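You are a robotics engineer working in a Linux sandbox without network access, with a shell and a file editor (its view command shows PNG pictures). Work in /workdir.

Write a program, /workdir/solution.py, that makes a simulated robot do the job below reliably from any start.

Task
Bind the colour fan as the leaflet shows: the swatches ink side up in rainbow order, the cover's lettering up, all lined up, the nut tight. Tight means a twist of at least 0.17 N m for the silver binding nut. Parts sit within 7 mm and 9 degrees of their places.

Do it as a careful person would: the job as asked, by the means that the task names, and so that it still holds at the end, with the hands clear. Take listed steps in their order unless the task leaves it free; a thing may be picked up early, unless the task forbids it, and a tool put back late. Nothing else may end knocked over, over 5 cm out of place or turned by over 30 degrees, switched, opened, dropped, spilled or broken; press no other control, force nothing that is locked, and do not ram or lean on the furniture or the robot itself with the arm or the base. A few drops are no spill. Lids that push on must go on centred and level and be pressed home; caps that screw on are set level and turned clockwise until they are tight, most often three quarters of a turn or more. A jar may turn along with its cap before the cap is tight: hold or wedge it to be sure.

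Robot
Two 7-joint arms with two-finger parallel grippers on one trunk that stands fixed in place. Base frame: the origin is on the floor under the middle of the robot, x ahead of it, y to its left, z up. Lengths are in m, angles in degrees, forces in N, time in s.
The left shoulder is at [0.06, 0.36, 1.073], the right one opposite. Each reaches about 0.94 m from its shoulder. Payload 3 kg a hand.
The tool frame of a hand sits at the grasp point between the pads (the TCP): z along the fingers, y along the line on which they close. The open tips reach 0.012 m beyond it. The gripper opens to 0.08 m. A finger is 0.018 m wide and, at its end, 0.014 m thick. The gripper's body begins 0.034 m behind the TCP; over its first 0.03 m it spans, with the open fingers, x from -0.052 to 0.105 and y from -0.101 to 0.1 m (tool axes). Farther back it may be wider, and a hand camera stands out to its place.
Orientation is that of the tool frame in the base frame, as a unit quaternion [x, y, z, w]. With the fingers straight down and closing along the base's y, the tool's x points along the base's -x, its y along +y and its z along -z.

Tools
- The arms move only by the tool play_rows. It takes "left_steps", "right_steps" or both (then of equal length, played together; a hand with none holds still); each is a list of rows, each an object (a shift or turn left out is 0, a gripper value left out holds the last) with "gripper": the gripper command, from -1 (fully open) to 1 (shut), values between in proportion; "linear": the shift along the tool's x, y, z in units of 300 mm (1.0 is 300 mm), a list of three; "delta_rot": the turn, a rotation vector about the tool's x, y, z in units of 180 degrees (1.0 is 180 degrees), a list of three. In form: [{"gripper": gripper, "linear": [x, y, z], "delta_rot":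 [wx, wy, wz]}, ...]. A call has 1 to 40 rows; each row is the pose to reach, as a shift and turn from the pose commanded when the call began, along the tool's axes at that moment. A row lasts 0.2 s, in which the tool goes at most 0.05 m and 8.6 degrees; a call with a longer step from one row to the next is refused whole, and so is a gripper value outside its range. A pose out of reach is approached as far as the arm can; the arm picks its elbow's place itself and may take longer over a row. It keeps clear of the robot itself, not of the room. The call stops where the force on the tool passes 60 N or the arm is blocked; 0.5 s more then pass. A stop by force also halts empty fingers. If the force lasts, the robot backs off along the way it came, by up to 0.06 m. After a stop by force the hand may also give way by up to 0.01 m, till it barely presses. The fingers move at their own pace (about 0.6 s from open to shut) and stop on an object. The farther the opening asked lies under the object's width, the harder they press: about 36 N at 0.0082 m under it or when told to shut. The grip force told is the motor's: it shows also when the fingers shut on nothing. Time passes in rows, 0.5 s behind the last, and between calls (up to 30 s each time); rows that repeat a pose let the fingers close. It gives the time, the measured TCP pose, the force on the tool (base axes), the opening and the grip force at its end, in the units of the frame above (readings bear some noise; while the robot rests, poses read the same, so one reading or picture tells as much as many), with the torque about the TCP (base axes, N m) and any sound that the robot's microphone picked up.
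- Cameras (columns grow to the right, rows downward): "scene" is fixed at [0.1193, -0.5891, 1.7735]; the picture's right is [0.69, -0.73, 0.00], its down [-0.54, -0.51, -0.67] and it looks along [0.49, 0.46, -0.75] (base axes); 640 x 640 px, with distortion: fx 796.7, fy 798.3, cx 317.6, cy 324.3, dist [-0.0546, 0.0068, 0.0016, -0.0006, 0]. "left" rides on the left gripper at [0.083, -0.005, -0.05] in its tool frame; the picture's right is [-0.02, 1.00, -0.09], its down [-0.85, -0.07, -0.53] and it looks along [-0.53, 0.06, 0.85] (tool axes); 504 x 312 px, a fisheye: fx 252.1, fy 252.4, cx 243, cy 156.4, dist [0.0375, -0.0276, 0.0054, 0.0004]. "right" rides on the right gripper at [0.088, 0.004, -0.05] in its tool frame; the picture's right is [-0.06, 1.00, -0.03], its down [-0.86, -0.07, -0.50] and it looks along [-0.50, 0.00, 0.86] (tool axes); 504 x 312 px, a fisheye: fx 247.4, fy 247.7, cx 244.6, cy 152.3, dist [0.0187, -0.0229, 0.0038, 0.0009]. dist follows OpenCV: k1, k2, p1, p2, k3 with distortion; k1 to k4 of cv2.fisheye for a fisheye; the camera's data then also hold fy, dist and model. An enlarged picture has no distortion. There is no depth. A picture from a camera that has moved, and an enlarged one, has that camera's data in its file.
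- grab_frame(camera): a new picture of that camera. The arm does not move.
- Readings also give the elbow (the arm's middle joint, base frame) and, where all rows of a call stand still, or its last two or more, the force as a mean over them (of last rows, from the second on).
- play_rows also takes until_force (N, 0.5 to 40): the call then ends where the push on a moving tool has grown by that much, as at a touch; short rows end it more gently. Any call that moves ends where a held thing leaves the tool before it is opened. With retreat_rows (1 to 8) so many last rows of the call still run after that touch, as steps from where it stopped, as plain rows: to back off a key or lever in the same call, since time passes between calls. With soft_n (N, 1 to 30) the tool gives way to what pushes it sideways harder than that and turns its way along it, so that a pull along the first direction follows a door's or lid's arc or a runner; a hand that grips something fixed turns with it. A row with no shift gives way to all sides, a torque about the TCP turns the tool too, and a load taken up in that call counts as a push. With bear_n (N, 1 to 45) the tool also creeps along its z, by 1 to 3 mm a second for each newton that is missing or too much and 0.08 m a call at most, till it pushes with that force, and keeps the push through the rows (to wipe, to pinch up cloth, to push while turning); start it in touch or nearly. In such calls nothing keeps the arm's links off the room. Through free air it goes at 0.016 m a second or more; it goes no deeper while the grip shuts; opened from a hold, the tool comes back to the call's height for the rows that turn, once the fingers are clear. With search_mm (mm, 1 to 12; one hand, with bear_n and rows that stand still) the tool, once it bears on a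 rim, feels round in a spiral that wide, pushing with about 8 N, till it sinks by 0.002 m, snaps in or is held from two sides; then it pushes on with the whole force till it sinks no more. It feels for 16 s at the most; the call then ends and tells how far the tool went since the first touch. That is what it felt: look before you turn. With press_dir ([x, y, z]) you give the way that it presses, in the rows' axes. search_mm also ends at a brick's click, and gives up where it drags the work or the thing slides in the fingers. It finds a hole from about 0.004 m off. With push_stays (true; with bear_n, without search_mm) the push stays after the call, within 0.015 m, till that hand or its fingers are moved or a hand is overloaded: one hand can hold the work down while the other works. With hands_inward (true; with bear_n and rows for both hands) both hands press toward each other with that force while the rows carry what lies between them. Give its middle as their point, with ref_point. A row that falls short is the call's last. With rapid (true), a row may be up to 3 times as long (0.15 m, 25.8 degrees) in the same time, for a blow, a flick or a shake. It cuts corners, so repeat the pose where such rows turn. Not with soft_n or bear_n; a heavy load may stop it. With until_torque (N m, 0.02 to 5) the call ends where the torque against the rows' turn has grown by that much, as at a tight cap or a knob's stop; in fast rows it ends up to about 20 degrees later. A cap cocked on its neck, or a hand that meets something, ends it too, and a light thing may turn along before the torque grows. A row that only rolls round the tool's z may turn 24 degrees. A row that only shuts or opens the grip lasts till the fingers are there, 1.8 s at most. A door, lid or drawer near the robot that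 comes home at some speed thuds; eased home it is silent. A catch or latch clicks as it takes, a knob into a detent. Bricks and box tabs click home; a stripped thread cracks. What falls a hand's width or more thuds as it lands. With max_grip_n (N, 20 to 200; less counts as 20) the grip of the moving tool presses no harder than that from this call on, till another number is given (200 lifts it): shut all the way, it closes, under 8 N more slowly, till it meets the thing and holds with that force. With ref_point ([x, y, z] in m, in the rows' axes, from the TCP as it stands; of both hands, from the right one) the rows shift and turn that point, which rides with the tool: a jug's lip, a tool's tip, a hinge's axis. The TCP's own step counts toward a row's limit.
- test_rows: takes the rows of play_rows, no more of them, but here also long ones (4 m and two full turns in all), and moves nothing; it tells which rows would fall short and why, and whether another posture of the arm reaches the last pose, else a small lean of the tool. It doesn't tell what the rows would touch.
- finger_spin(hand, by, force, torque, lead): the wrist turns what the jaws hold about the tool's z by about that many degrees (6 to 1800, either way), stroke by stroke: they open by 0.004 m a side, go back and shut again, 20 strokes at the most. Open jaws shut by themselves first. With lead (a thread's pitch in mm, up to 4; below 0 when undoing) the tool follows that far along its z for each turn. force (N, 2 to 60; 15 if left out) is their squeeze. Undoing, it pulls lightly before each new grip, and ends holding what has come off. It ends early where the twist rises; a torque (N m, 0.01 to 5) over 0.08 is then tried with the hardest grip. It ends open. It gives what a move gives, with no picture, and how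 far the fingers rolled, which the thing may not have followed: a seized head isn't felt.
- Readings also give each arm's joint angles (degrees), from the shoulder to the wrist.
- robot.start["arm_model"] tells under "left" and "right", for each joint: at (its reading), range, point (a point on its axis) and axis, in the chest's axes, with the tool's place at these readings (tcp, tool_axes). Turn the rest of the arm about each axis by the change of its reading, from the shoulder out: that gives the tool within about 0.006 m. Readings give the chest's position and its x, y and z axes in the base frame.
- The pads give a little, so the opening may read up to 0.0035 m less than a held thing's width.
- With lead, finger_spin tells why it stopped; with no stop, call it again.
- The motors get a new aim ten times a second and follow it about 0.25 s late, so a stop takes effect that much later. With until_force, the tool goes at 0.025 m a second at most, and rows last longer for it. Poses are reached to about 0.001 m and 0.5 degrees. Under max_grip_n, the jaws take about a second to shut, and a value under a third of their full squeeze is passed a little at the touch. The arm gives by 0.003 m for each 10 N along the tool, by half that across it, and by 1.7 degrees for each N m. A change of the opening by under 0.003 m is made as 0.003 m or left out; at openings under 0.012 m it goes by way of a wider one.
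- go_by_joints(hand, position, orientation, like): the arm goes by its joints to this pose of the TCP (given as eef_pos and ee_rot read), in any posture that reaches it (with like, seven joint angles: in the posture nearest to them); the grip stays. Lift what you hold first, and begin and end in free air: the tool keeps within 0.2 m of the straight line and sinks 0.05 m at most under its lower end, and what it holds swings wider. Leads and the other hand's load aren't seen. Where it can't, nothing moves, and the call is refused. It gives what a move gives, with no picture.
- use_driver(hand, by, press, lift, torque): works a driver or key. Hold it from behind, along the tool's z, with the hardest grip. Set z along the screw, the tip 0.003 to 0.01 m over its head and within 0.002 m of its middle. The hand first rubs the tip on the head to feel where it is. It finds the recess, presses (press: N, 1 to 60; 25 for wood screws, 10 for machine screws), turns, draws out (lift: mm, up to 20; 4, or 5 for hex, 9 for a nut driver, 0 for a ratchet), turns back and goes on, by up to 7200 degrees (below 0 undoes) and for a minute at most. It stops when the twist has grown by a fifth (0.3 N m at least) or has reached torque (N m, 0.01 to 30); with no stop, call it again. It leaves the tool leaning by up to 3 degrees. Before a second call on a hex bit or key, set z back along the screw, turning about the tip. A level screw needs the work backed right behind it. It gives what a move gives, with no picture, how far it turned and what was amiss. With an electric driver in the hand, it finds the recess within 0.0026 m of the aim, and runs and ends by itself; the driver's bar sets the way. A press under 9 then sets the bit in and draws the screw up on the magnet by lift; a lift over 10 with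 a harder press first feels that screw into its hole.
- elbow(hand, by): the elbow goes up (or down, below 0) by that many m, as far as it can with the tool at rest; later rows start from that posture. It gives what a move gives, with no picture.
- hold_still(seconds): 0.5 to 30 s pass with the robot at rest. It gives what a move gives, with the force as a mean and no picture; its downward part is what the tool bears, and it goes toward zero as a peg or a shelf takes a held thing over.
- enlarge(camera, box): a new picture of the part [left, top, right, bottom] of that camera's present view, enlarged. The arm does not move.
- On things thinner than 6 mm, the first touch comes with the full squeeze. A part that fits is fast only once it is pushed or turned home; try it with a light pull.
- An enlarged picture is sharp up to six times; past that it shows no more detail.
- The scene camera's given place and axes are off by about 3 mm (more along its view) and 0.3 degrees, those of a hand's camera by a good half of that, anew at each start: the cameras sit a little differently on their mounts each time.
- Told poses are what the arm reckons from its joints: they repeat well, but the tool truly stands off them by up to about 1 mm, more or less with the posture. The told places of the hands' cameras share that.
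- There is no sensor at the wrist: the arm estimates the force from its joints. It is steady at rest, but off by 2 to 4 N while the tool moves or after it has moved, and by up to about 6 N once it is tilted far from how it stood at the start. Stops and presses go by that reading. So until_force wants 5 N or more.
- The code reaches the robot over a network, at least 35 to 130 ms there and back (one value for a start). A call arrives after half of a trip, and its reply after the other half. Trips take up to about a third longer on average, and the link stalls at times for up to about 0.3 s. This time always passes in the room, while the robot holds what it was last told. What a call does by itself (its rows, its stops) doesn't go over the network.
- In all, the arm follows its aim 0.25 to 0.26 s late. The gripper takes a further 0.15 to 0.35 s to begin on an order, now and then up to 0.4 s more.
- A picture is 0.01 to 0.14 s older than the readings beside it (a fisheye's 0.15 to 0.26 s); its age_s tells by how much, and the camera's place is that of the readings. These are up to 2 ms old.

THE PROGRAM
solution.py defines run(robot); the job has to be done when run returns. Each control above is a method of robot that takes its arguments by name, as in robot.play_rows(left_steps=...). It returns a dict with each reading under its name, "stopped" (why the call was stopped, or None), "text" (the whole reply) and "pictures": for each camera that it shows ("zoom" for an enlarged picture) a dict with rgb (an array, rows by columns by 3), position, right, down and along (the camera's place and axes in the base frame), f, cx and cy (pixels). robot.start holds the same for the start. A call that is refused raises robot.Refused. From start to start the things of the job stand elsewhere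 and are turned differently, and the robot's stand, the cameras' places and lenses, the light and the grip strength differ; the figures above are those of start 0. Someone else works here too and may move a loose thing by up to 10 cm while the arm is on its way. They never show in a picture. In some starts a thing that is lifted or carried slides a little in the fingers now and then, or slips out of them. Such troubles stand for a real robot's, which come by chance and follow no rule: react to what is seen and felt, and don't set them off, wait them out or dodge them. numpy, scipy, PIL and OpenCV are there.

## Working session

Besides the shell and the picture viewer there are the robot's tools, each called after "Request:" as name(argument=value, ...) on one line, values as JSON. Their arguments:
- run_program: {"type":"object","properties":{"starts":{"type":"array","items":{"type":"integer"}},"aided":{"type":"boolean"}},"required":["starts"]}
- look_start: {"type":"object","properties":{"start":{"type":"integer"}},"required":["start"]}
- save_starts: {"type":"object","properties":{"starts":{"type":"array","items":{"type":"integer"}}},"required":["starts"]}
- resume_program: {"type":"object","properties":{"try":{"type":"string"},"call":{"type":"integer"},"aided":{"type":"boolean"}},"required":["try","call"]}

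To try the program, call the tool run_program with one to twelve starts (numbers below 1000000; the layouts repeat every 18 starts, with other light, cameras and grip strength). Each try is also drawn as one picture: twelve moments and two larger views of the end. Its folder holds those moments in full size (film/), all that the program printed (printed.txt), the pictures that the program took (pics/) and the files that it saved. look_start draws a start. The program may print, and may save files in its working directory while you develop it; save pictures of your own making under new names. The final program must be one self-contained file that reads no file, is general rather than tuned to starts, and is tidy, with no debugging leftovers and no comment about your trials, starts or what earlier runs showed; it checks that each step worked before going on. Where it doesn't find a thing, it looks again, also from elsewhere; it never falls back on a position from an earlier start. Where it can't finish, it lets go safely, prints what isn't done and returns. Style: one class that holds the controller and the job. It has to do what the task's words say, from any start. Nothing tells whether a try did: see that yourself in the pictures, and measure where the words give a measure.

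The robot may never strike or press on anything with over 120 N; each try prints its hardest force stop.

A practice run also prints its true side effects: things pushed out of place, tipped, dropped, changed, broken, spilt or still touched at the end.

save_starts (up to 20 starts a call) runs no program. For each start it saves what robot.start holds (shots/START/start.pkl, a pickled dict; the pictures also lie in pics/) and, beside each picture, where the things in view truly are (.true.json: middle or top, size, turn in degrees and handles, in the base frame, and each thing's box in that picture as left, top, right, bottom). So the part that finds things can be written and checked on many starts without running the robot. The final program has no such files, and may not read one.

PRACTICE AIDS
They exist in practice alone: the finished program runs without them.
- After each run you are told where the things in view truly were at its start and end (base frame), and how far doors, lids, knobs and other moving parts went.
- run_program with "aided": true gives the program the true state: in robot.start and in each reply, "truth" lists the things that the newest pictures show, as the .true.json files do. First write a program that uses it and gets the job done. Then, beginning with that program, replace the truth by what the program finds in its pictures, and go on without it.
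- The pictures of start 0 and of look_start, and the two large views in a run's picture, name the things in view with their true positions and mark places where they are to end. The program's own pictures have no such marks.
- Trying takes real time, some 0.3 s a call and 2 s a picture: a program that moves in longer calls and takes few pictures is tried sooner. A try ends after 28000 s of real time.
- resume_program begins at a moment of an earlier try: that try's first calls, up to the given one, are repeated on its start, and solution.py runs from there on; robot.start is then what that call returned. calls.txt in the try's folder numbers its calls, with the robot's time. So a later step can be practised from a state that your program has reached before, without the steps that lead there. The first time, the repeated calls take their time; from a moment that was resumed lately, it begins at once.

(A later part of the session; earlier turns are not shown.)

View /workdir/view/m.png

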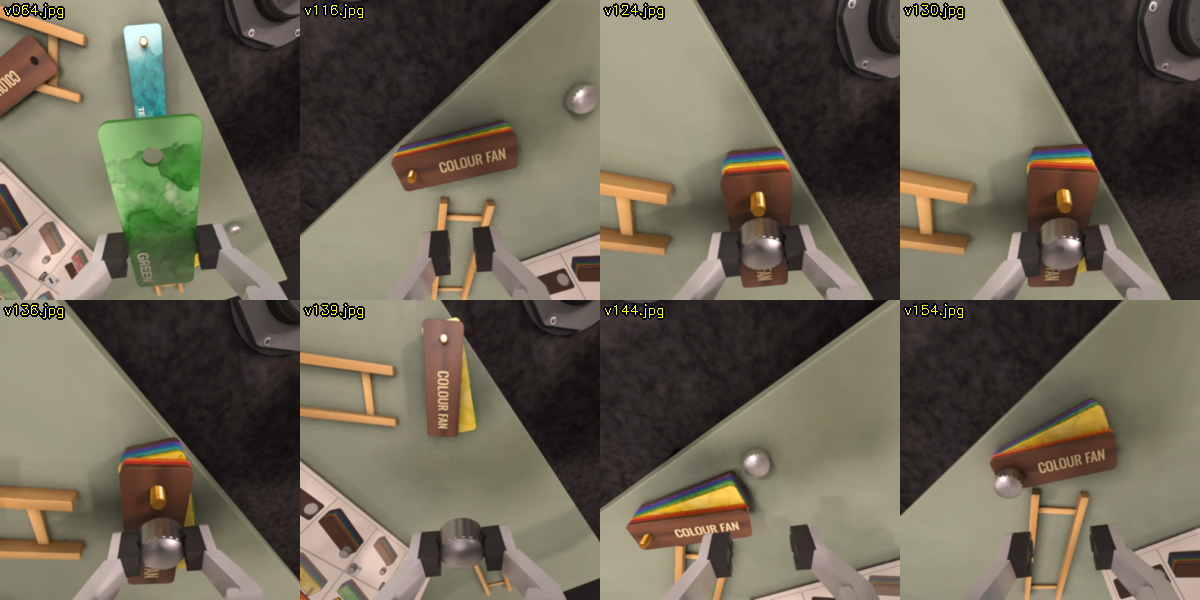

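```bash
cd /workdir && wc -l src/*.py && cat src/a_head.py && cat src/g_nut.py
```

```text
   86 src/a_head.py
  237 src/b_vision.py
   47 src/c_round.py
  148 src/d_find.py
   94 src/e_hand.py
  733 src/f_class.py
  157 src/g_nut.py
 1502 total
"""Binds the colour fan: seven swatches and the front cover go onto the back cover's post, then the nut."""
from contextlib import suppress
from types import SimpleNamespace

import cv2
import numpy as np
from scipy.spatial.transform import Rotation

ORDER = ("purple", "blue", "teal", "green", "yellow", "orange", "red", "front cover")
BACK = "back cover"
NUT = "nut"
HANDS = ("left", "right")
OTHER = {"left": "right", "right": "left"}
SIDE = {"left": 1, "right": -1}
UP = np.array([0.0, 0.0, 1.0])
FLIP = np.diag([1.0, -1.0, -1.0])
DOWN = np.diag([-1.0, 1.0, -1.0])

# The parts' shapes in m at a scale of 1; the scale itself is measured.
# A plate's frame lies in the middle of its top face, with x toward the hole or post and z up.
LENGTH, WIDTH, CORNER = 0.120, 0.040, 0.005
HOLE_X, HOLE_RADIUS = 0.044, 0.0043
THICKNESS = {**dict.fromkeys(ORDER, 0.003), "front cover": 0.004, BACK: 0.008}
FAN_HEIGHT = sum(THICKNESS.values())
POST_TOP = 0.0443
POST_SHAPE = np.array([(0.004, -0.014), (0.004, -0.001), (0.0032, 0.0)])
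NUT_RADIUS, NUT_RIM, NUT_TOP = 0.0125, 0.0125, 0.018
NUT_SHAPE = np.array([(0.0127, 0), (0.0127, 0.0127), (0.0107, 0.015), (0.0061, 0.0175), (0.001, 0.0183)])
# The racks and the leaflet do not go with that scale.
RACK_TOP = 0.0143
LEAFLET_LEAN = 0.72

# Edges of a black finger pad that its hand's camera sees, in the tool frame with the jaws shut.
PAD_EDGES = np.array([[(0.009, 0.0095, -0.003), (0.009, 0.0095, 0.008)],
                      [(0.009, 0.008, 0.0097), (0.009, 0.001, 0.0097)]])

# Colours against the table's: log(R/G) and log(B/G), their spread along and across
# that direction, then log brightness and its spread.
COLOURS = {
    "purple": (0.42, 0.78, 0.22, 0.07, -0.25, 0.45),
    "blue": (-0.23, 0.57, 0.17, 0.07, -0.2, 0.45),
    "teal": (-0.75, 0.12, 0.24, 0.07, -0.25, 0.45),
    "green": (-0.43, -0.45, 0.22, 0.06, -0.3, 0.45),
    "yellow": (0.16, -0.85, 0.22, 0.05, -0.1, 0.4),
    "orange": (0.47, -0.45, 0.15, 0.06, -0.05, 0.3),
    "red": (0.81, 0.08, 0.2, 0.07, -0.3, 0.45),
    "brown": (0.31, -0.10, 0.06, 0.06, -0.7, 0.3),
    "wood": (0.25, -0.32, 0.08, 0.04, -0.15, 0.35),
    "grey": (0.07, 0.11, 0.05, 0.04, -0.3, 0.8),
    "table": (0.0, -0.001, 0.04, 0.04, -0.1, 0.35),
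}
PAINT = {**{name: name for name in ORDER}, "front cover": "brown", BACK: "brown"}

# How far a fit may change a plate's place (3), turn (3) and scale, and the width of its edges in pixels.
LEEWAY = {
    "free": (0.005, 0.005, 0.003, 0.1, 0.1, 0.1, 0, 0),
    "any size": (0.005, 0.005, 0.003, 0.1, 0.1, 0.1, 0.02, 0.3),
    "level": (0.005, 0.005, 0.003, 0, 0, 0.1, 0, 0),
    "at its height": (0.005, 0.005, 0, 0, 0, 0.1, 0.02, 0.3),
}

TIP = 0.012
SHOULDER = {hand: np.array([0.06, 0.36 * SIDE[hand], 1.073]) for hand in HANDS}
# How much narrower a held thing reads, in m for each N of grip.
PAD_GIVE = 0.000024
# Arm postures: at rest, and with the elbow out, which keeps the holding wrist away from the turning one.
REST_JOINTS = [-28, -14, 0, 153, 0, 41, -28]
HOLD_JOINTS = [-32, 48, 52, 112, -25, 40, -80]

# The part of the room that is searched: cell size, then the ranges of x, y and z.
CELL = 0.003
WORK_DEPTHS, WORK_WIDTHS, WORK_HEIGHTS = (0.46, 1.12), (-0.72, 0.72), (0.66, 0.83)
TRAVEL_HEIGHT = 0.09
GRIP_DEPTH = 0.008
# A plate that lies more degrees than this off the back cover is lined up at once.
MAX_SKEW = 7
STACK_HEADINGS = (96, 103, 110, 117, -96, -103, -110, -117)

# The turning hand swings this many degrees each way beside the holding one.
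HALF_STROKE = 35
# Twists in N m: where a quick stroke ends, what counts as tight, and how far a reading may be off.
SNUG_TWIST, TIGHT_TWIST, TWIST_ERROR = 0.35, 0.17, 0.1
# With this grip in N, the pads slip on the nut before it is overtightened.
NUT_GRIP = 42


    def pinch(self, hand, pose):
        """Shuts the open fingers on the sides of the stack."""
        self.feel(hand, pose, 0.004)
        if self.tool(hand).p[2] > pose.p[2] + 0.004 or abs(self.jaws(hand, 0.025) - WIDTH * self.scale) > 0.004:
            raise Trouble("the plates could not be lined up")

    def side_poses(self):
        """Poses for pinching the foot of the stack."""
        return [self.on_fan(self.top, [along, 0, TIP + 0.0025 + pitch / 10000], axes @ turn("y", -pitch))
                for along in np.arange(-0.04, 0.011, 0.01) for axes, pitch in ((FLIP, 0), (DOWN, 0), (DOWN, 14))]

    def line_up(self, poses, extra=lambda hand, pose: 0, posture=None):
        """Pinches the stack near the post, where its plates stand out least, and keeps hold of it. Gives the hand."""
        stack = frame([*self.top.p[:2], self.table], np.eye(3), name="stack")
        grips = [frame(pose.p - stack.p, pose.R, width=width, spare=0.001,
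                       cost=40 * np.linalg.norm(pose.p - self.post()) + 150 * (0.07 - width))
                 for pose in poses for width in np.linspace(WIDTH * self.scale + 0.002, 0.07, 7)]
        grip = self.choose_grip(stack, grips, (0.003,), extra)
        if grip is None:
            raise Trouble("there is no room beside the stack")
        hand, pose = grip.hand, absolute(stack, grip)
        self.jaws(hand, grip.opening)
        if posture:
            self.travel(hand, shifted(pose, 0.11 * UP))
            self.set_posture(hand, posture)
        self.travel(hand, shifted(pose, (self.stack_height() + 0.005) * UP))
        for height in (0, self.stack_height() - 0.019) if self.stack_height() > 0.02 else ():
            self.pinch(hand, shifted(pose, height * UP))
            self.jaws(hand, grip.opening)
        self.pinch(hand, pose)
        self.skew = 0.0
        return hand

    def square(self):
        """Lines the plates up."""
        self.line_up(self.side_poses())
        self.let_go()

    # Binding

    def seat(self, hand):
        """Presses the nut in hand onto the post, feeling for the thread if it does not sink onto it at first."""
        for attempt in range(4):
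            self.aim_at_post(hand)
            self.feel(hand, shifted(self.aim[hand], -0.012 * UP), 0.001)
            for search in ({}, {"search_mm": 4})[:attempt + 1]:
                self.move(hand, self.aim[hand], settle=3, bear_n=8, **search)
                if 0.0018 < self.post()[2] - absolute(self.tool(hand), self.held[hand]).p[2] < 0.0085:
                    return
            if self.fan_comes_along(hand):
                self.feel(hand, shifted(self.aim[hand], -0.02 * UP), 0.002)
                return
        raise Trouble("the nut did not go onto the post")

    def fan_comes_along(self, hand):
        """Lifts the nut a little and looks whether the fan hangs on it."""
        self.move(hand, shifted(self.aim[hand], 0.014 * UP), 0.004, until_force=20)
        view = self.check_load(hand)
        covers = [fit_plate([view], shifted(self.top, lift * UP)) for lift in (0.0, 0.012)]
        return mouth(max(covers, key=lambda cover: cover.closeness))[2] > mouth(self.top)[2] + 0.006

    def nut_is_on(self):
        """Finds the stack and looks whether the nut is on its post."""
        hole = place(self.find(self.top.name), [HOLE_X * self.scale, 0, 0])
        nut = fit_shape([self.last_view], hole + 0.005 * UP, round_outline(NUT_SHAPE * self.scale), (0.0016, 0.0016, 0.0072))
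        dome = overhead([self.last_view], "pale", nut.p + (NUT_RIM * UP + 0.006 * ring(12)) * self.scale).mean()
        self.nut_on = bool(nut.support > 0.2 and dome > 0.2)
        return self.nut_on

    def roll(self, hand, degrees, step=23.5, regrip=False, **options):
        """Turns a hand about its own axis, clockwise as seen from above. Tells whether a twist stopped it."""
        count = max(1, int(np.ceil(abs(degrees) / step)))
        rows = [{"delta_rot": [0, 0, float(degrees) * k / count / 180]} for k in range(1, count + 1)]
        if regrip:
            rows = [gripper_command(2 * NUT_RADIUS * self.scale + 0.009), *rows, rows[-1], {**rows[-1], **gripper_command(0.012)}]
        stopped = self.call("play_rows", **{f"{hand}_steps": rows}, **options)["stopped"]
        self.aim[hand] = self.tool(hand)
        if stopped and "torque" not in stopped:
            raise Trouble(f"the {hand} hand was held up")
        return bool(stopped)

    def twist_home(self, hand, idle):
        """Turns the nut on in small steps, for one stroke at most. Tells whether it resists enough to be tight."""
        excess = 0.0
        for _ in range(10):
            self.roll(hand, HALF_STROKE / 5, 3.5)
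            excess = max(0.0, excess + self.reading[f"{hand}_moment"][2] - idle - TIGHT_TWIST - TWIST_ERROR)
            if excess > 0.3:
                return True
        return False

    def screw(self, hand, middle):
        """Runs the nut down in quick strokes and tightens it in slow ones."""
        self.roll(hand, 10)
        idle, slow_strokes = self.reading[f"{hand}_moment"][2], 0
        for _ in range(55):
            back = wrap(heading(self.tool(hand).R) - heading(middle.R)) - HALF_STROKE
            self.roll(hand, back, regrip=True, max_grip_n=NUT_GRIP if slow_strokes else 200)
            if abs(self.opening(hand) - 2 * NUT_RADIUS * self.scale) > 0.004:
                raise Trouble("the fingers missed the nut")
            tight = slow_strokes and self.twist_home(hand, idle)
            if slow_strokes:
                slow_strokes -= 1
            elif self.roll(hand, 2 * HALF_STROKE, 18, until_torque=SNUG_TWIST):
                slow_strokes = 2
            if tight or np.linalg.norm(self.tool(hand).p - middle.p) > 0.002:
                self.jaws(hand, 2 * NUT_RADIUS * self.scale + 0.012)
                self.move(hand, middle)
            if tight:
                return
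        raise Trouble("the nut does not get tight")

    def sight_cover(self, hand, middle):
        """Looks at the front cover from over the nut."""
        self.move(hand, shifted(middle, 0.045 * UP), settle=1)
        return self.settle([self.look(hand)], self.top)

    def nut_gap(self, hand, middle):
        """Feels with shut fingers how far over the front cover the nut sits."""
        self.jaws(hand, 0.0)
        self.move(hand, shifted(middle, 0.028 * UP), 0.01)
        self.feel(hand, shifted(middle, 0.008 * UP), 0.002)
        return self.tool(hand).p[2] - TIP - self.table - (FAN_HEIGHT + NUT_TOP) * self.scale

    def tighten(self):
        """One hand lines the fan up and holds it while the other turns the nut."""
        holder, hold = self.tail_grip(self.top)
        hand = OTHER[holder]
        self.line_up([hold], lambda either, pose: 0 if either == holder else np.inf, HOLD_JOINTS)
        middle = self.on_fan(self.top, [HOLE_X * self.scale, 0, FAN_HEIGHT * self.scale + TIP + 0.004], FLIP)
        self.jaws(hand, 2 * NUT_RADIUS * self.scale + 0.018)
        cover = self.sight_cover(hand, middle)
        if cover.support > 0.4:
            middle.p[:2] = place(cover, [HOLE_X * self.scale, 0, 0])[:2]
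        self.move(hand, shifted(middle, 0.03 * UP), 0.01)
        if not self.feel(hand, middle, 0.004):
            raise Trouble("the fingers did not get beside the nut")
        self.screw(hand, middle)
        cover = self.sight_cover(hand, middle)
        if cover.support > 0.4 and abs(cover.R[:, 0] @ self.tool(holder).R[:, 1]) > np.sin(np.radians(4)):
            raise Trouble("the front cover turned along with the nut")
        if not -0.005 < self.nut_gap(hand, middle) < 0.0025:
            raise Trouble("the nut does not sit on the front cover")
        self.let_go()

    def bind(self):
        """Puts the nut on the post and tightens it on the lined-up plates."""
        if not self.nut_is_on():
            self.prepare_stack()
            hand = self.fetch(NUT)
            self.seat(hand)
            self.release(hand)
            if not self.nut_is_on():
                raise Trouble("the nut did not stay on the post")
        self.place_stack()
        self.tighten()
```

```bash
cd /workdir && sed -n 1,420p src/f_class.py
```

```text
class Trouble(Exception):
    """A step did not work out."""


class FanBinder:
    """Controls the two arms and does the job."""

    def __init__(self, robot):
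        self.robot = robot
        self.reading = robot.start
        self.aim = {hand: self.tool(hand) for hand in HANDS}
        self.mount = {}
        self.last_view = None
        self.camera_error = {hand: np.zeros(3) for hand in HANDS}
        self.table = float(np.mean(WORK_HEIGHTS))
        self.area = lattice(np.arange(*WORK_DEPTHS, CELL), np.arange(*WORK_WIDTHS, CELL), [self.table])[:, :, 0]
        self.allowed = np.ones(self.area.shape[:2], bool)
        self.bare = (np.abs(self.area[..., 0] - 0.74) < 0.1) & (np.abs(self.area[..., 1]) < 0.55)
        self.leaflet = np.zeros((0, 3))
        self.racks = np.zeros(self.area.shape[:2], bool)
        self.scale = 1.0
        self.widths = []
        self.parts = {}
        self.handled = set()
        self.stacked = [BACK]
        self.stack_moved = False
        self.skew = 0.0
        self.nut_on = False
        self.held = dict.fromkeys(HANDS)
        self.room_to_open = dict.fromkeys(HANDS, 0.08)
        self.failed_grips = []

    # Moving

    def call(self, control, **arguments):
        try:
            reply = getattr(self.robot, control)(**arguments)
        except self.robot.Refused as refusal:
            raise Trouble(f"the robot refused a step ({refusal})") from refusal
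        if "left_eef_pos" in reply:
            self.reading = reply
        return reply

    def tool(self, hand):
        return frame(self.reading[f"{hand}_eef_pos"], Rotation.from_quat(self.reading[f"{hand}_ee_rot"]).as_matrix())

    def opening(self, hand):
        return self.reading[f"{hand}_width"]

    def move(self, hand, goal, step=0.04, settle=0, **options):
        """Moves a hand on a straight line, turning within its wrist's range. Tells whether it got there."""
        start = self.aim[hand]
        (lean_a, roll_a, _), (lean_b, roll_b, _) = lean_and_roll(hand, start), lean_and_roll(hand, goal)
        swing = np.hypot(roll_b - roll_a, np.degrees(np.linalg.norm(lean_b - lean_a)))
        length = np.linalg.norm(goal.p - start.p)
        count = int(np.clip(np.ceil(max(length / step, swing / 8.1)), 1, 40))
        rows = []
        for part in ([k / count for k in range(1, count + 1)] + [1.0] * settle)[:40]:
            axes = (Rotation.from_rotvec(lean_a + part * (lean_b - lean_a)).as_matrix()
                    @ turn("z", roll_a + part * (roll_b - roll_a)) @ DOWN)
            rows.append({"linear": ((goal.p - start.p) @ start.R * part / 0.3).tolist(),
                         "delta_rot": (Rotation.from_matrix(start.R.T @ axes).as_rotvec() / np.pi).tolist()})
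        stopped = self.call("play_rows", **{f"{hand}_steps": rows}, **options)["stopped"]
        tool = self.tool(hand)
        miss = np.linalg.norm(tool.p - goal.p)
        arrived = not stopped and miss < 0.008 + 0.02 * length and angle_between(tool.R, goal.R) < 3
        # Rows count from the commanded pose, which is not told, so it is tracked and drawn toward the measured one.
        pull = 0.2 if arrived and miss < 0.003 else 1.0
        drift = Rotation.from_rotvec(pull * Rotation.from_matrix(goal.R.T @ tool.R).as_rotvec())
        self.aim[hand] = frame(goal.p + pull * (tool.p - goal.p), goal.R @ drift.as_matrix())
        load = self.held[hand]
        if load and ("left the tool" in (stopped or "") or self.opening(hand) < load.width - 0.005):
            self.held[hand] = None
            self.parts[load.name] = absolute(shifted(tool, (self.table + 0.012 - tool.p[2]) * UP), load)
            raise Trouble(f"the {load.name} slipped out of the fingers")
        if not arrived and not options:
            raise Trouble(f"the {hand} arm was held up")
        return arrived

    def feel(self, hand, goal, step):
        """Moves slowly and stops at a touch, which counts if it is felt twice. Tells whether the way was free."""
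        for attempt in range(5):
            before = self.tool(hand).p
            if self.move(hand, goal, step, until_force=5):
                return True
            gone, to_go = np.linalg.norm(self.tool(hand).p - [before, goal.p], axis=1)
            if to_go < 0.003 or (attempt and gone < 0.001):
                break
        return False

    def rise(self, hand, height=TRAVEL_HEIGHT):
        missing = self.table + height - self.aim[hand].p[2]
        if missing > 0.002:
            self.move(hand, shifted(self.aim[hand], missing * UP), 0.02)

    def park(self, hand):
        """Takes a hand to its rest, and sets the arm's posture right, since that wanders over many moves."""
        rest = frame([0.42, 0.55 * SIDE[hand], self.table + 0.22], DOWN)
        if np.linalg.norm(self.aim[hand].p - rest.p) > 0.05:
            self.rise(hand)
            self.move(hand, rest)
        if self.posture_error(hand) > 20 and not self.held[hand]:
            self.set_posture(hand, REST_JOINTS)

    def set_posture(self, hand, joints):
        """Brings an arm as near to some joint angles as its hand's pose allows, if the robot finds a way."""
        pose = self.aim[hand]
        with suppress(Trouble):
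            self.call("go_by_joints", hand=hand, position=pose.p.tolist(), like=joints,
                      orientation=Rotation.from_matrix(pose.R).as_quat().tolist())
            self.aim[hand] = self.tool(hand)

    def posture_error(self, hand):
        """How far the upper arm is rolled from where the elbow points straight up."""
        return abs(self.reading[f"{hand}_joint angles"][2])

    def travel(self, hand, goal):
        """Goes to a pose over the top of the things on the table, with the other hand out of the way."""
        self.park(OTHER[hand])
        self.rise(hand)
        missing = self.table + TRAVEL_HEIGHT - goal.p[2]
        if missing > 0:
            self.move(hand, shifted(goal, missing * UP))
        self.move(hand, goal, 0.015 if missing > 0 else 0.04, settle=2)

    def jaws(self, hand, opening):
        self.call("play_rows", **{f"{hand}_steps": [gripper_command(opening)]})
        if self.opening(hand) < opening + 0.003:
            self.room_to_open[hand] = opening
        return self.opening(hand)

    def holding_at(self, hand, pose):
        """The tool pose that brings what a hand holds to a pose."""
        axes = pose.R @ self.held[hand].R.T
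        return frame(pose.p - axes @ self.held[hand].p, axes)

    # Seeing

    def look(self, hand):
        picture = self.call("enlarge", camera=hand, box=[94, 0, 394, 300])["pictures"]["zoom"]
        axes = Rotation.from_matrix(np.stack([picture[key] for key in ("right", "down", "along")], 1)).as_matrix()
        camera = frame(picture["position"], axes)
        tool = absolute(camera, self.mount.setdefault(hand, relative(camera, self.tool(hand))))
        camera = shifted(camera, -tool.R @ self.camera_error[hand])
        self.last_view = make_view(picture, camera, tool, self.opening(hand), self.area[::3, ::3][self.bare[::3, ::3]])
        return self.last_view

    def sweep(self, hand, x=0.58, ys=(0.08, 0.25, 0.42)):
        """Views of a hand's half of the table."""
        self.jaws(hand, 0.06)
        views = []
        for y in ys:
            self.travel(hand, frame([x, y * SIDE[hand], self.table + 0.255], DOWN))
            views.append(self.look(hand))
        return views

    def calibrate(self, hand, views):
        """Corrects a camera's told place by where it sees its own hand's pads."""
        errors = []
        for view in views:
            pads = fit_shape([unmasked(view)], view.tool.p, pad_outline, [0.0064] * 3, dark=True)
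            errors.append(relative(view.tool, pads).p)
        self.camera_error[hand] += np.median(errors, axis=0)
        for view in views:
            view.p -= view.tool.R @ np.median(errors, axis=0)

    def survey(self):
        """Measures the table, the parts' size and the leaflet's place, and finds the parts."""
        views = []
        for hand in HANDS:
            self.rise(hand, 0.22)
        for hand in HANDS:
            own = self.sweep(hand)
            self.calibrate(hand, own)
            views += own
        self.area[..., 2] = swatch_level(views, self.area) - 0.004
        plates = [find_plate(views, name, self.area, self.allowed, 1.0) for name in ORDER[:-1]]
        plates = [fit_plate(showing(views, face(plate)), plate, (0.004, 0.003, 0.002, 0.002, 0.001), "any size")
                  for plate in plates if plate and len(showing(views, face(plate))) > 1]
        if len(plates) < 3:
            raise Trouble("the swatches were not found")
        self.scale = float(np.median([plate.scale for plate in plates])) + 0.006
        top = np.percentile([plate.p[2] for plate in plates], 70)
        self.table = self.area[..., 2] = float(top - RACK_TOP - THICKNESS[ORDER[0]])
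        leaflet = find_leaflet(views, self.area)
        if leaflet:
            x, y, _ = np.moveaxis((self.area - leaflet.p) @ leaflet.R, -1, 0)
            self.allowed = (x < -0.003) | (np.abs(y) > 0.26 + x)
            sheet = lattice([-0.006], np.arange(-0.26, 0.26, 0.012), np.arange(0, 0.14, 0.012)).reshape(-1, 3)
            self.leaflet = place(leaflet, sheet + np.outer(sheet[:, 2], [LEAFLET_LEAN, 0, 0]))
        self.map_table(views)
        self.touch_table()
        self.map_table(views)

    def map_table(self, views):
        """Notes where the parts lie and where the table is bare."""
        self.note(views)
        self.bare = (overhead(views, "table", self.area) > 0.3) & self.allowed
        if BACK in self.parts:
            self.bare |= (beyond(self.parts[BACK], self.area) < 0.014) & self.allowed & ~self.racks

    def touch_table(self):
        """Feels the table's height with shut fingers, at a bare spot."""
        worth = self.room(None) - 0.03 * np.linalg.norm(self.area[..., :2] - [0.6, -0.2], axis=-1)
        spot = self.area[np.unravel_index(worth.argmax(), worth.shape)]
        hand = "left" if spot[1] > 0 else "right"
        self.jaws(hand, 0.0)
        self.travel(hand, frame(spot + (TIP + 0.015) * UP, DOWN))
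        if self.feel(hand, shifted(self.aim[hand], -0.03 * UP), 0.002):
            raise Trouble("the table was not felt")
        self.table = self.area[..., 2] = float(self.tool(hand).p[2] - TIP)
        self.rise(hand)
        self.jaws(hand, 0.06)

    def loose(self):
        """Names of the parts that lie in the open: the top of the stack and what is still to go on it."""
        gone = self.stacked[:-1] + [load.name for load in self.held.values() if load] + [NUT] * self.nut_on
        return [name for name in (BACK, *ORDER, NUT) if name not in gone]

    def laid_flat(self, views, plate, height):
        """Fits a plate that lies level, its top at a height over the table. Its misfit tells if its size then looks wrong."""
        flat = fit_plate(views, levelled(at_level(views[0], plate, self.table + height)), freedom="at its height")
        flat.misfit, flat.scale = abs(flat.scale / self.scale - 1), self.scale
        return flat

    def settle(self, views, plate):
        """Corrects a plate's pose by what it must be resting on."""
        if plate.name in self.stacked:
            return self.laid_flat(views, plate, self.stack_height())
        thickness, bases = THICKNESS[plate.name] * self.scale, [0.0, RACK_TOP]
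        if self.stacked[-1] in self.parts and beyond(self.top, plate.p) < 0:
            bases.append(self.stack_height())
        flat = min((self.laid_flat(views, plate, base + thickness) for base in bases), key=lambda flat: flat.misfit)
        if flat.misfit < 0.035 and flat.support > plate.support - 0.05:
            return flat
        sunk = self.table + thickness - face(plate)[:, 2].min()
        return at_level(views[0], plate, plate.p[2] + sunk) if sunk > -0.003 else plate

    def note(self, views, wanted=None):
        """Notes the parts and racks that views show, on the whole table or around a wanted part. Gives their names."""
        cells = np.s_[:, :]
        if wanted:
            around = self.parts[wanted].p
            middle = np.clip(np.round((around - self.area[0, 0])[:2] / CELL).astype(int), 0, self.allowed.shape)
            cells = tuple(slice(max(0, index - 60), index + 60) for index in middle)
        area, allowed, racks = self.area[cells], self.allowed[cells], self.racks[cells]
        rails = area + RACK_TOP * UP
        wood = (overhead(views, "wood", rails) > 0.6) & allowed
        found = []
        for name in self.loose():
            by_the_way = wanted and name != wanted and name in self.parts
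            if name == NUT:
                elsewhere = by_the_way and np.linalg.norm(self.parts[NUT].p - around) > 0.06
                part = None if elsewhere else find_nut(views, area, allowed, self.scale)
            else:
                level = self.stack_height() if name in self.stacked else 0.011
                part = find_plate(views, name, area + level * UP, allowed, self.scale)
                whole = showing(views, face(part), 0.8) if part else []
                part = self.settle(whole, part) if whole else None
                if part:
                    wood &= beyond(part, rails) > 0.004
                    if by_the_way and (part.support < 0.6 or unit(whole[0].p - part.p)[2] < 0.6):
                        continue
            if part:
                if name == self.stacked[-1] != BACK and part.R[:, 0] @ self.top.R[:, 0] < 0:
                    part.R = part.R @ turn("z", 180)
                self.parts[name] = part
                found.append(name)
        if wanted and self.stacked[-1] in self.parts:
            wood &= racks | (np.linalg.norm(rails - self.post(), axis=-1) > 0.055)
        visible = sum(seen(view, view.clear, rails) for view in views) > 0.99
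        racks[visible] = wood[visible]
        return found

    def viewpoint(self, point, aside=0):
        """A free hand, and a pose from which its camera has a good view of a point of the table."""
        target = np.array([*point[:2], np.clip(point[2], self.table + 0.01, self.table + 0.035)])
        hands = sorted((hand for hand in HANDS if not self.held[hand]), key=lambda hand: np.linalg.norm(point - SHOULDER[hand]))
        for pitch, distance in ((0, 0.095), (10, 0.095), (20, 0.1), (30, 0.11), (30, 0.2), (30, 0.3)):
            for hand in hands:
                axes = turn("z", azimuth(hand, point) + aside) @ DOWN @ turn("y", -pitch)
                pose = frame(target - distance * axes[:, 2], axes)
                if strain(hand, pose) < 0.8 and free_advance(pose, 0.08, self.leaflet, self.table, 0.01) > 0.01:
                    return hand, pose
        raise Trouble("a part lies out of reach")

    def find(self, name):
        """Looks at a part from close by, then from another side; searches the table if it is not where it was."""
        for search in (None, (0.58, (0.08, 0.25, 0.42)), (0.5, (0.0, 0.17, 0.34, 0.55))):
            if search:
                self.note([view for hand in HANDS if not self.held[hand] for view in self.sweep(hand, *search)])
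            for aside in (0, 35, -35) if name in self.parts else ():
                expected = self.parts[name].p
                hand, pose = self.viewpoint(expected, aside)
                if self.posture_error(hand) > 45:
                    self.park(hand)
                self.travel(hand, pose)
                if name in self.note([self.look(hand)], name):
                    part = self.parts[name]
                    if np.linalg.norm((part.p - expected)[:2]) < 0.04 and part.support > (0.25 if name == NUT else 0.6):
                        return part
        raise Trouble(f"the {name} was not found")

    @property
    def top(self):
        return self.parts[self.stacked[-1]]

    def stack_height(self):
        return sum(THICKNESS[name] for name in self.stacked) * self.scale

    def post(self):
        """The middle of the post's top."""
        return np.array([*place(self.top, [HOLE_X * self.scale, 0, 0])[:2], self.table + POST_TOP * self.scale])

    # Planning

    def obstacles(self, without):
        """Points on the tops of all that stands on the table, but for one part."""
        clouds = [self.leaflet, self.area[self.racks] + RACK_TOP * UP]
        for name in self.loose():
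            if name in self.parts and name != without:
                part = self.parts[name]
                disc = np.concatenate([NUT_RADIUS * ring(16), 0.005 * ring(6)])
                clouds.append(part.p + (disc + NUT_TOP * UP) * self.scale if name == NUT else face(part) + 0.0015 * UP)
                if name == self.stacked[-1]:
                    clouds.append(self.post() + (disc + 0.014 * UP if self.nut_on else 0.006 * ring(6)))
        return np.concatenate(clouds)

    def choose_grip(self, part, grips, gaps, extra=lambda hand, pose: 0):
        """The cheapest of some grips on a part that a hand reaches and has room for, with a gap beside each finger."""
        obstacles = self.obstacles(part.name)
        obstacles = obstacles[np.linalg.norm(obstacles - part.p, axis=1) < 0.22]
        best, lowest = None, np.inf
        for grip in sorted(grips, key=lambda grip: grip.cost):
            if grip.cost >= lowest:
                break
            pose = absolute(part, grip)
            effort, hand = min((strain(hand, pose) + extra(hand, pose) + np.linalg.norm(pose.p - SHOULDER[hand]), hand) for hand in HANDS)
            effort += 2 * sum(np.linalg.norm(pose.p - failed.p) < 0.008 and pose.R[:, 1] @ failed.R[:, 1] > 0.8
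                              for failed in self.failed_grips)
            for gap in gaps if effort < np.inf else ():
                opening = grip.width + 2 * gap if grip.width else 0.0
                short = max(0.0, -free_advance(pose, opening, obstacles, self.table, min(gap, 0.004)))
                cost = grip.cost + effort + (0.0018 / gap) ** 2 + 2 * (short / grip.spare) ** 2
                if short < grip.spare and cost < lowest:
                    best, lowest = frame(**{**vars(grip), "hand": hand, "opening": opening, "cost": cost}), cost
        return best

    def single_grips(self, plate):
        """The grips on a plate that catch no other plate lying under it."""
        others = [face(self.parts[name]) for name in self.loose() if name in self.parts and name not in (plate.name, NUT)]
        others = np.concatenate([np.zeros((0, 3)), *others])
        others = others[beyond(plate, others) < -0.003]
        for grip in plate_grips(plate):
            pose = absolute(plate, grip)
            x, _, z = ((others - pose.p) @ pose.R).T
            if not np.any((np.abs(x) < 0.011) & (z < TIP + 0.002)):
                yield grip

    def room(self, without):
        """For each cell, how much room there is around it. The table's edge may be nearer than an obstacle."""
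        free = np.ones(self.bare.shape, np.uint8)
        cells = np.round((self.obstacles(without) - self.area[0, 0])[:, :2] / CELL).astype(int)
        free[tuple(np.clip(cells, 0, np.array(free.shape) - 1).T)] = 0
        to_obstacle, to_edge = (cv2.distanceTransform(mask, cv2.DIST_L2, 5) * CELL for mask in (free, np.uint8(self.bare)))
        return np.minimum(to_obstacle, np.interp(to_edge, [0, 0.034, 0.08], [-0.03, 0.051, 0.056])).astype(np.float32)

    def cramp(self, room, pose):
        """A cost for the room that a part and the fingers beside it lack at a pose."""
        needs = np.array([(0, 0.05)] if pose.name == NUT else [(-0.045, 0.05), (-0.02, 0.055), (0.01, 0.05), (0.045, 0.04)])
        cells = (place(pose, np.outer(needs[:, 0], [1, 0, 0])) - self.area[0, 0])[:, 1::-1] / CELL
        return 200 * float(np.max(needs[:, 1] - sample(room, cells), initial=0))

    def choose_spot(self, part, headings, cost):
        """The best free place on the table for a part, by a cost of its pose there."""
        room = self.room(part.name)
        height = 0.0 if part.name == NUT else self.stack_height() if part.name == self.stacked[-1] else THICKNESS[part.name] * self.scale
        poses = [frame(point + height * UP, axes, name=part.name, scale=self.scale)
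                 for axes in (turn("z", yaw) for yaw in headings) for point in self.area[::3, ::3][room[::3, ::3] > 0.035]]
        best, lowest = None, np.inf
        for first, index in sorted((self.cramp(room, pose) + 2 * np.linalg.norm((pose.p - part.p)[:2]), index)
                                   for index, pose in enumerate(poses)):
            if first >= lowest:
                break
            total = first + cost(poses[index])
            if total < lowest:
                best, lowest = poses[index], total
        if best is None:
            raise Trouble(f"there is no free place for the {part.name}")
        return best

    def work_strain(self, pose):
        """How hard a stack at a pose is to work on. Both arms bring parts to it, then each takes one end of it."""
        tools = [self.on_fan(pose, [along, across, 0.055], FLIP) for along, across in ((0.045, 0), (-0.01, -0.04), (-0.01, 0.04))]
        holder, hold = self.tail_grip(pose)
        jobs = [(OTHER[holder], tools[0])] if self.nut_on else [(hand, tool) for hand in HANDS for tool in tools]
        crosswise = np.degrees(np.arcsin(min(1.0, abs(pose.R[1, 0]))))
        return max(strain(holder, hold), (70 - crosswise) / 20, *(strain(*job) for job in jobs))

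    def on_fan(self, top, point, axes):
        """A pose given in the frame that lies on the table under a stack's top plate."""
        return absolute(levelled(frame([*top.p[:2], self.table], top.R)), frame(point, axes))

    def tail_grip(self, top):
        """The hand that holds the fan by its free end while the nut is turned, and its pose, leaning away from the nut."""
        pose = self.on_fan(top, [0.009 - LENGTH * self.scale / 2, 0, 0.0165], DOWN @ turn("y", -20))
        return "left" if top.R[1, 0] < 0 else "right", pose

    # Taking and putting down

    def take(self, part, grip):
        """Looks at a part once more from just over it, and takes and lifts it."""
        hand = grip.hand
        self.jaws(hand, grip.opening)
        self.travel(hand, absolute(absolute(part, grip), frame([0, 0, -0.035], np.eye(3))))
        view = self.look(hand)
        self.failed_grips.append(absolute(part, grip))
        again = fit_nut([view], part, 0.006) if part.name == NUT else self.settle([view], fit_plate([view], part))
```

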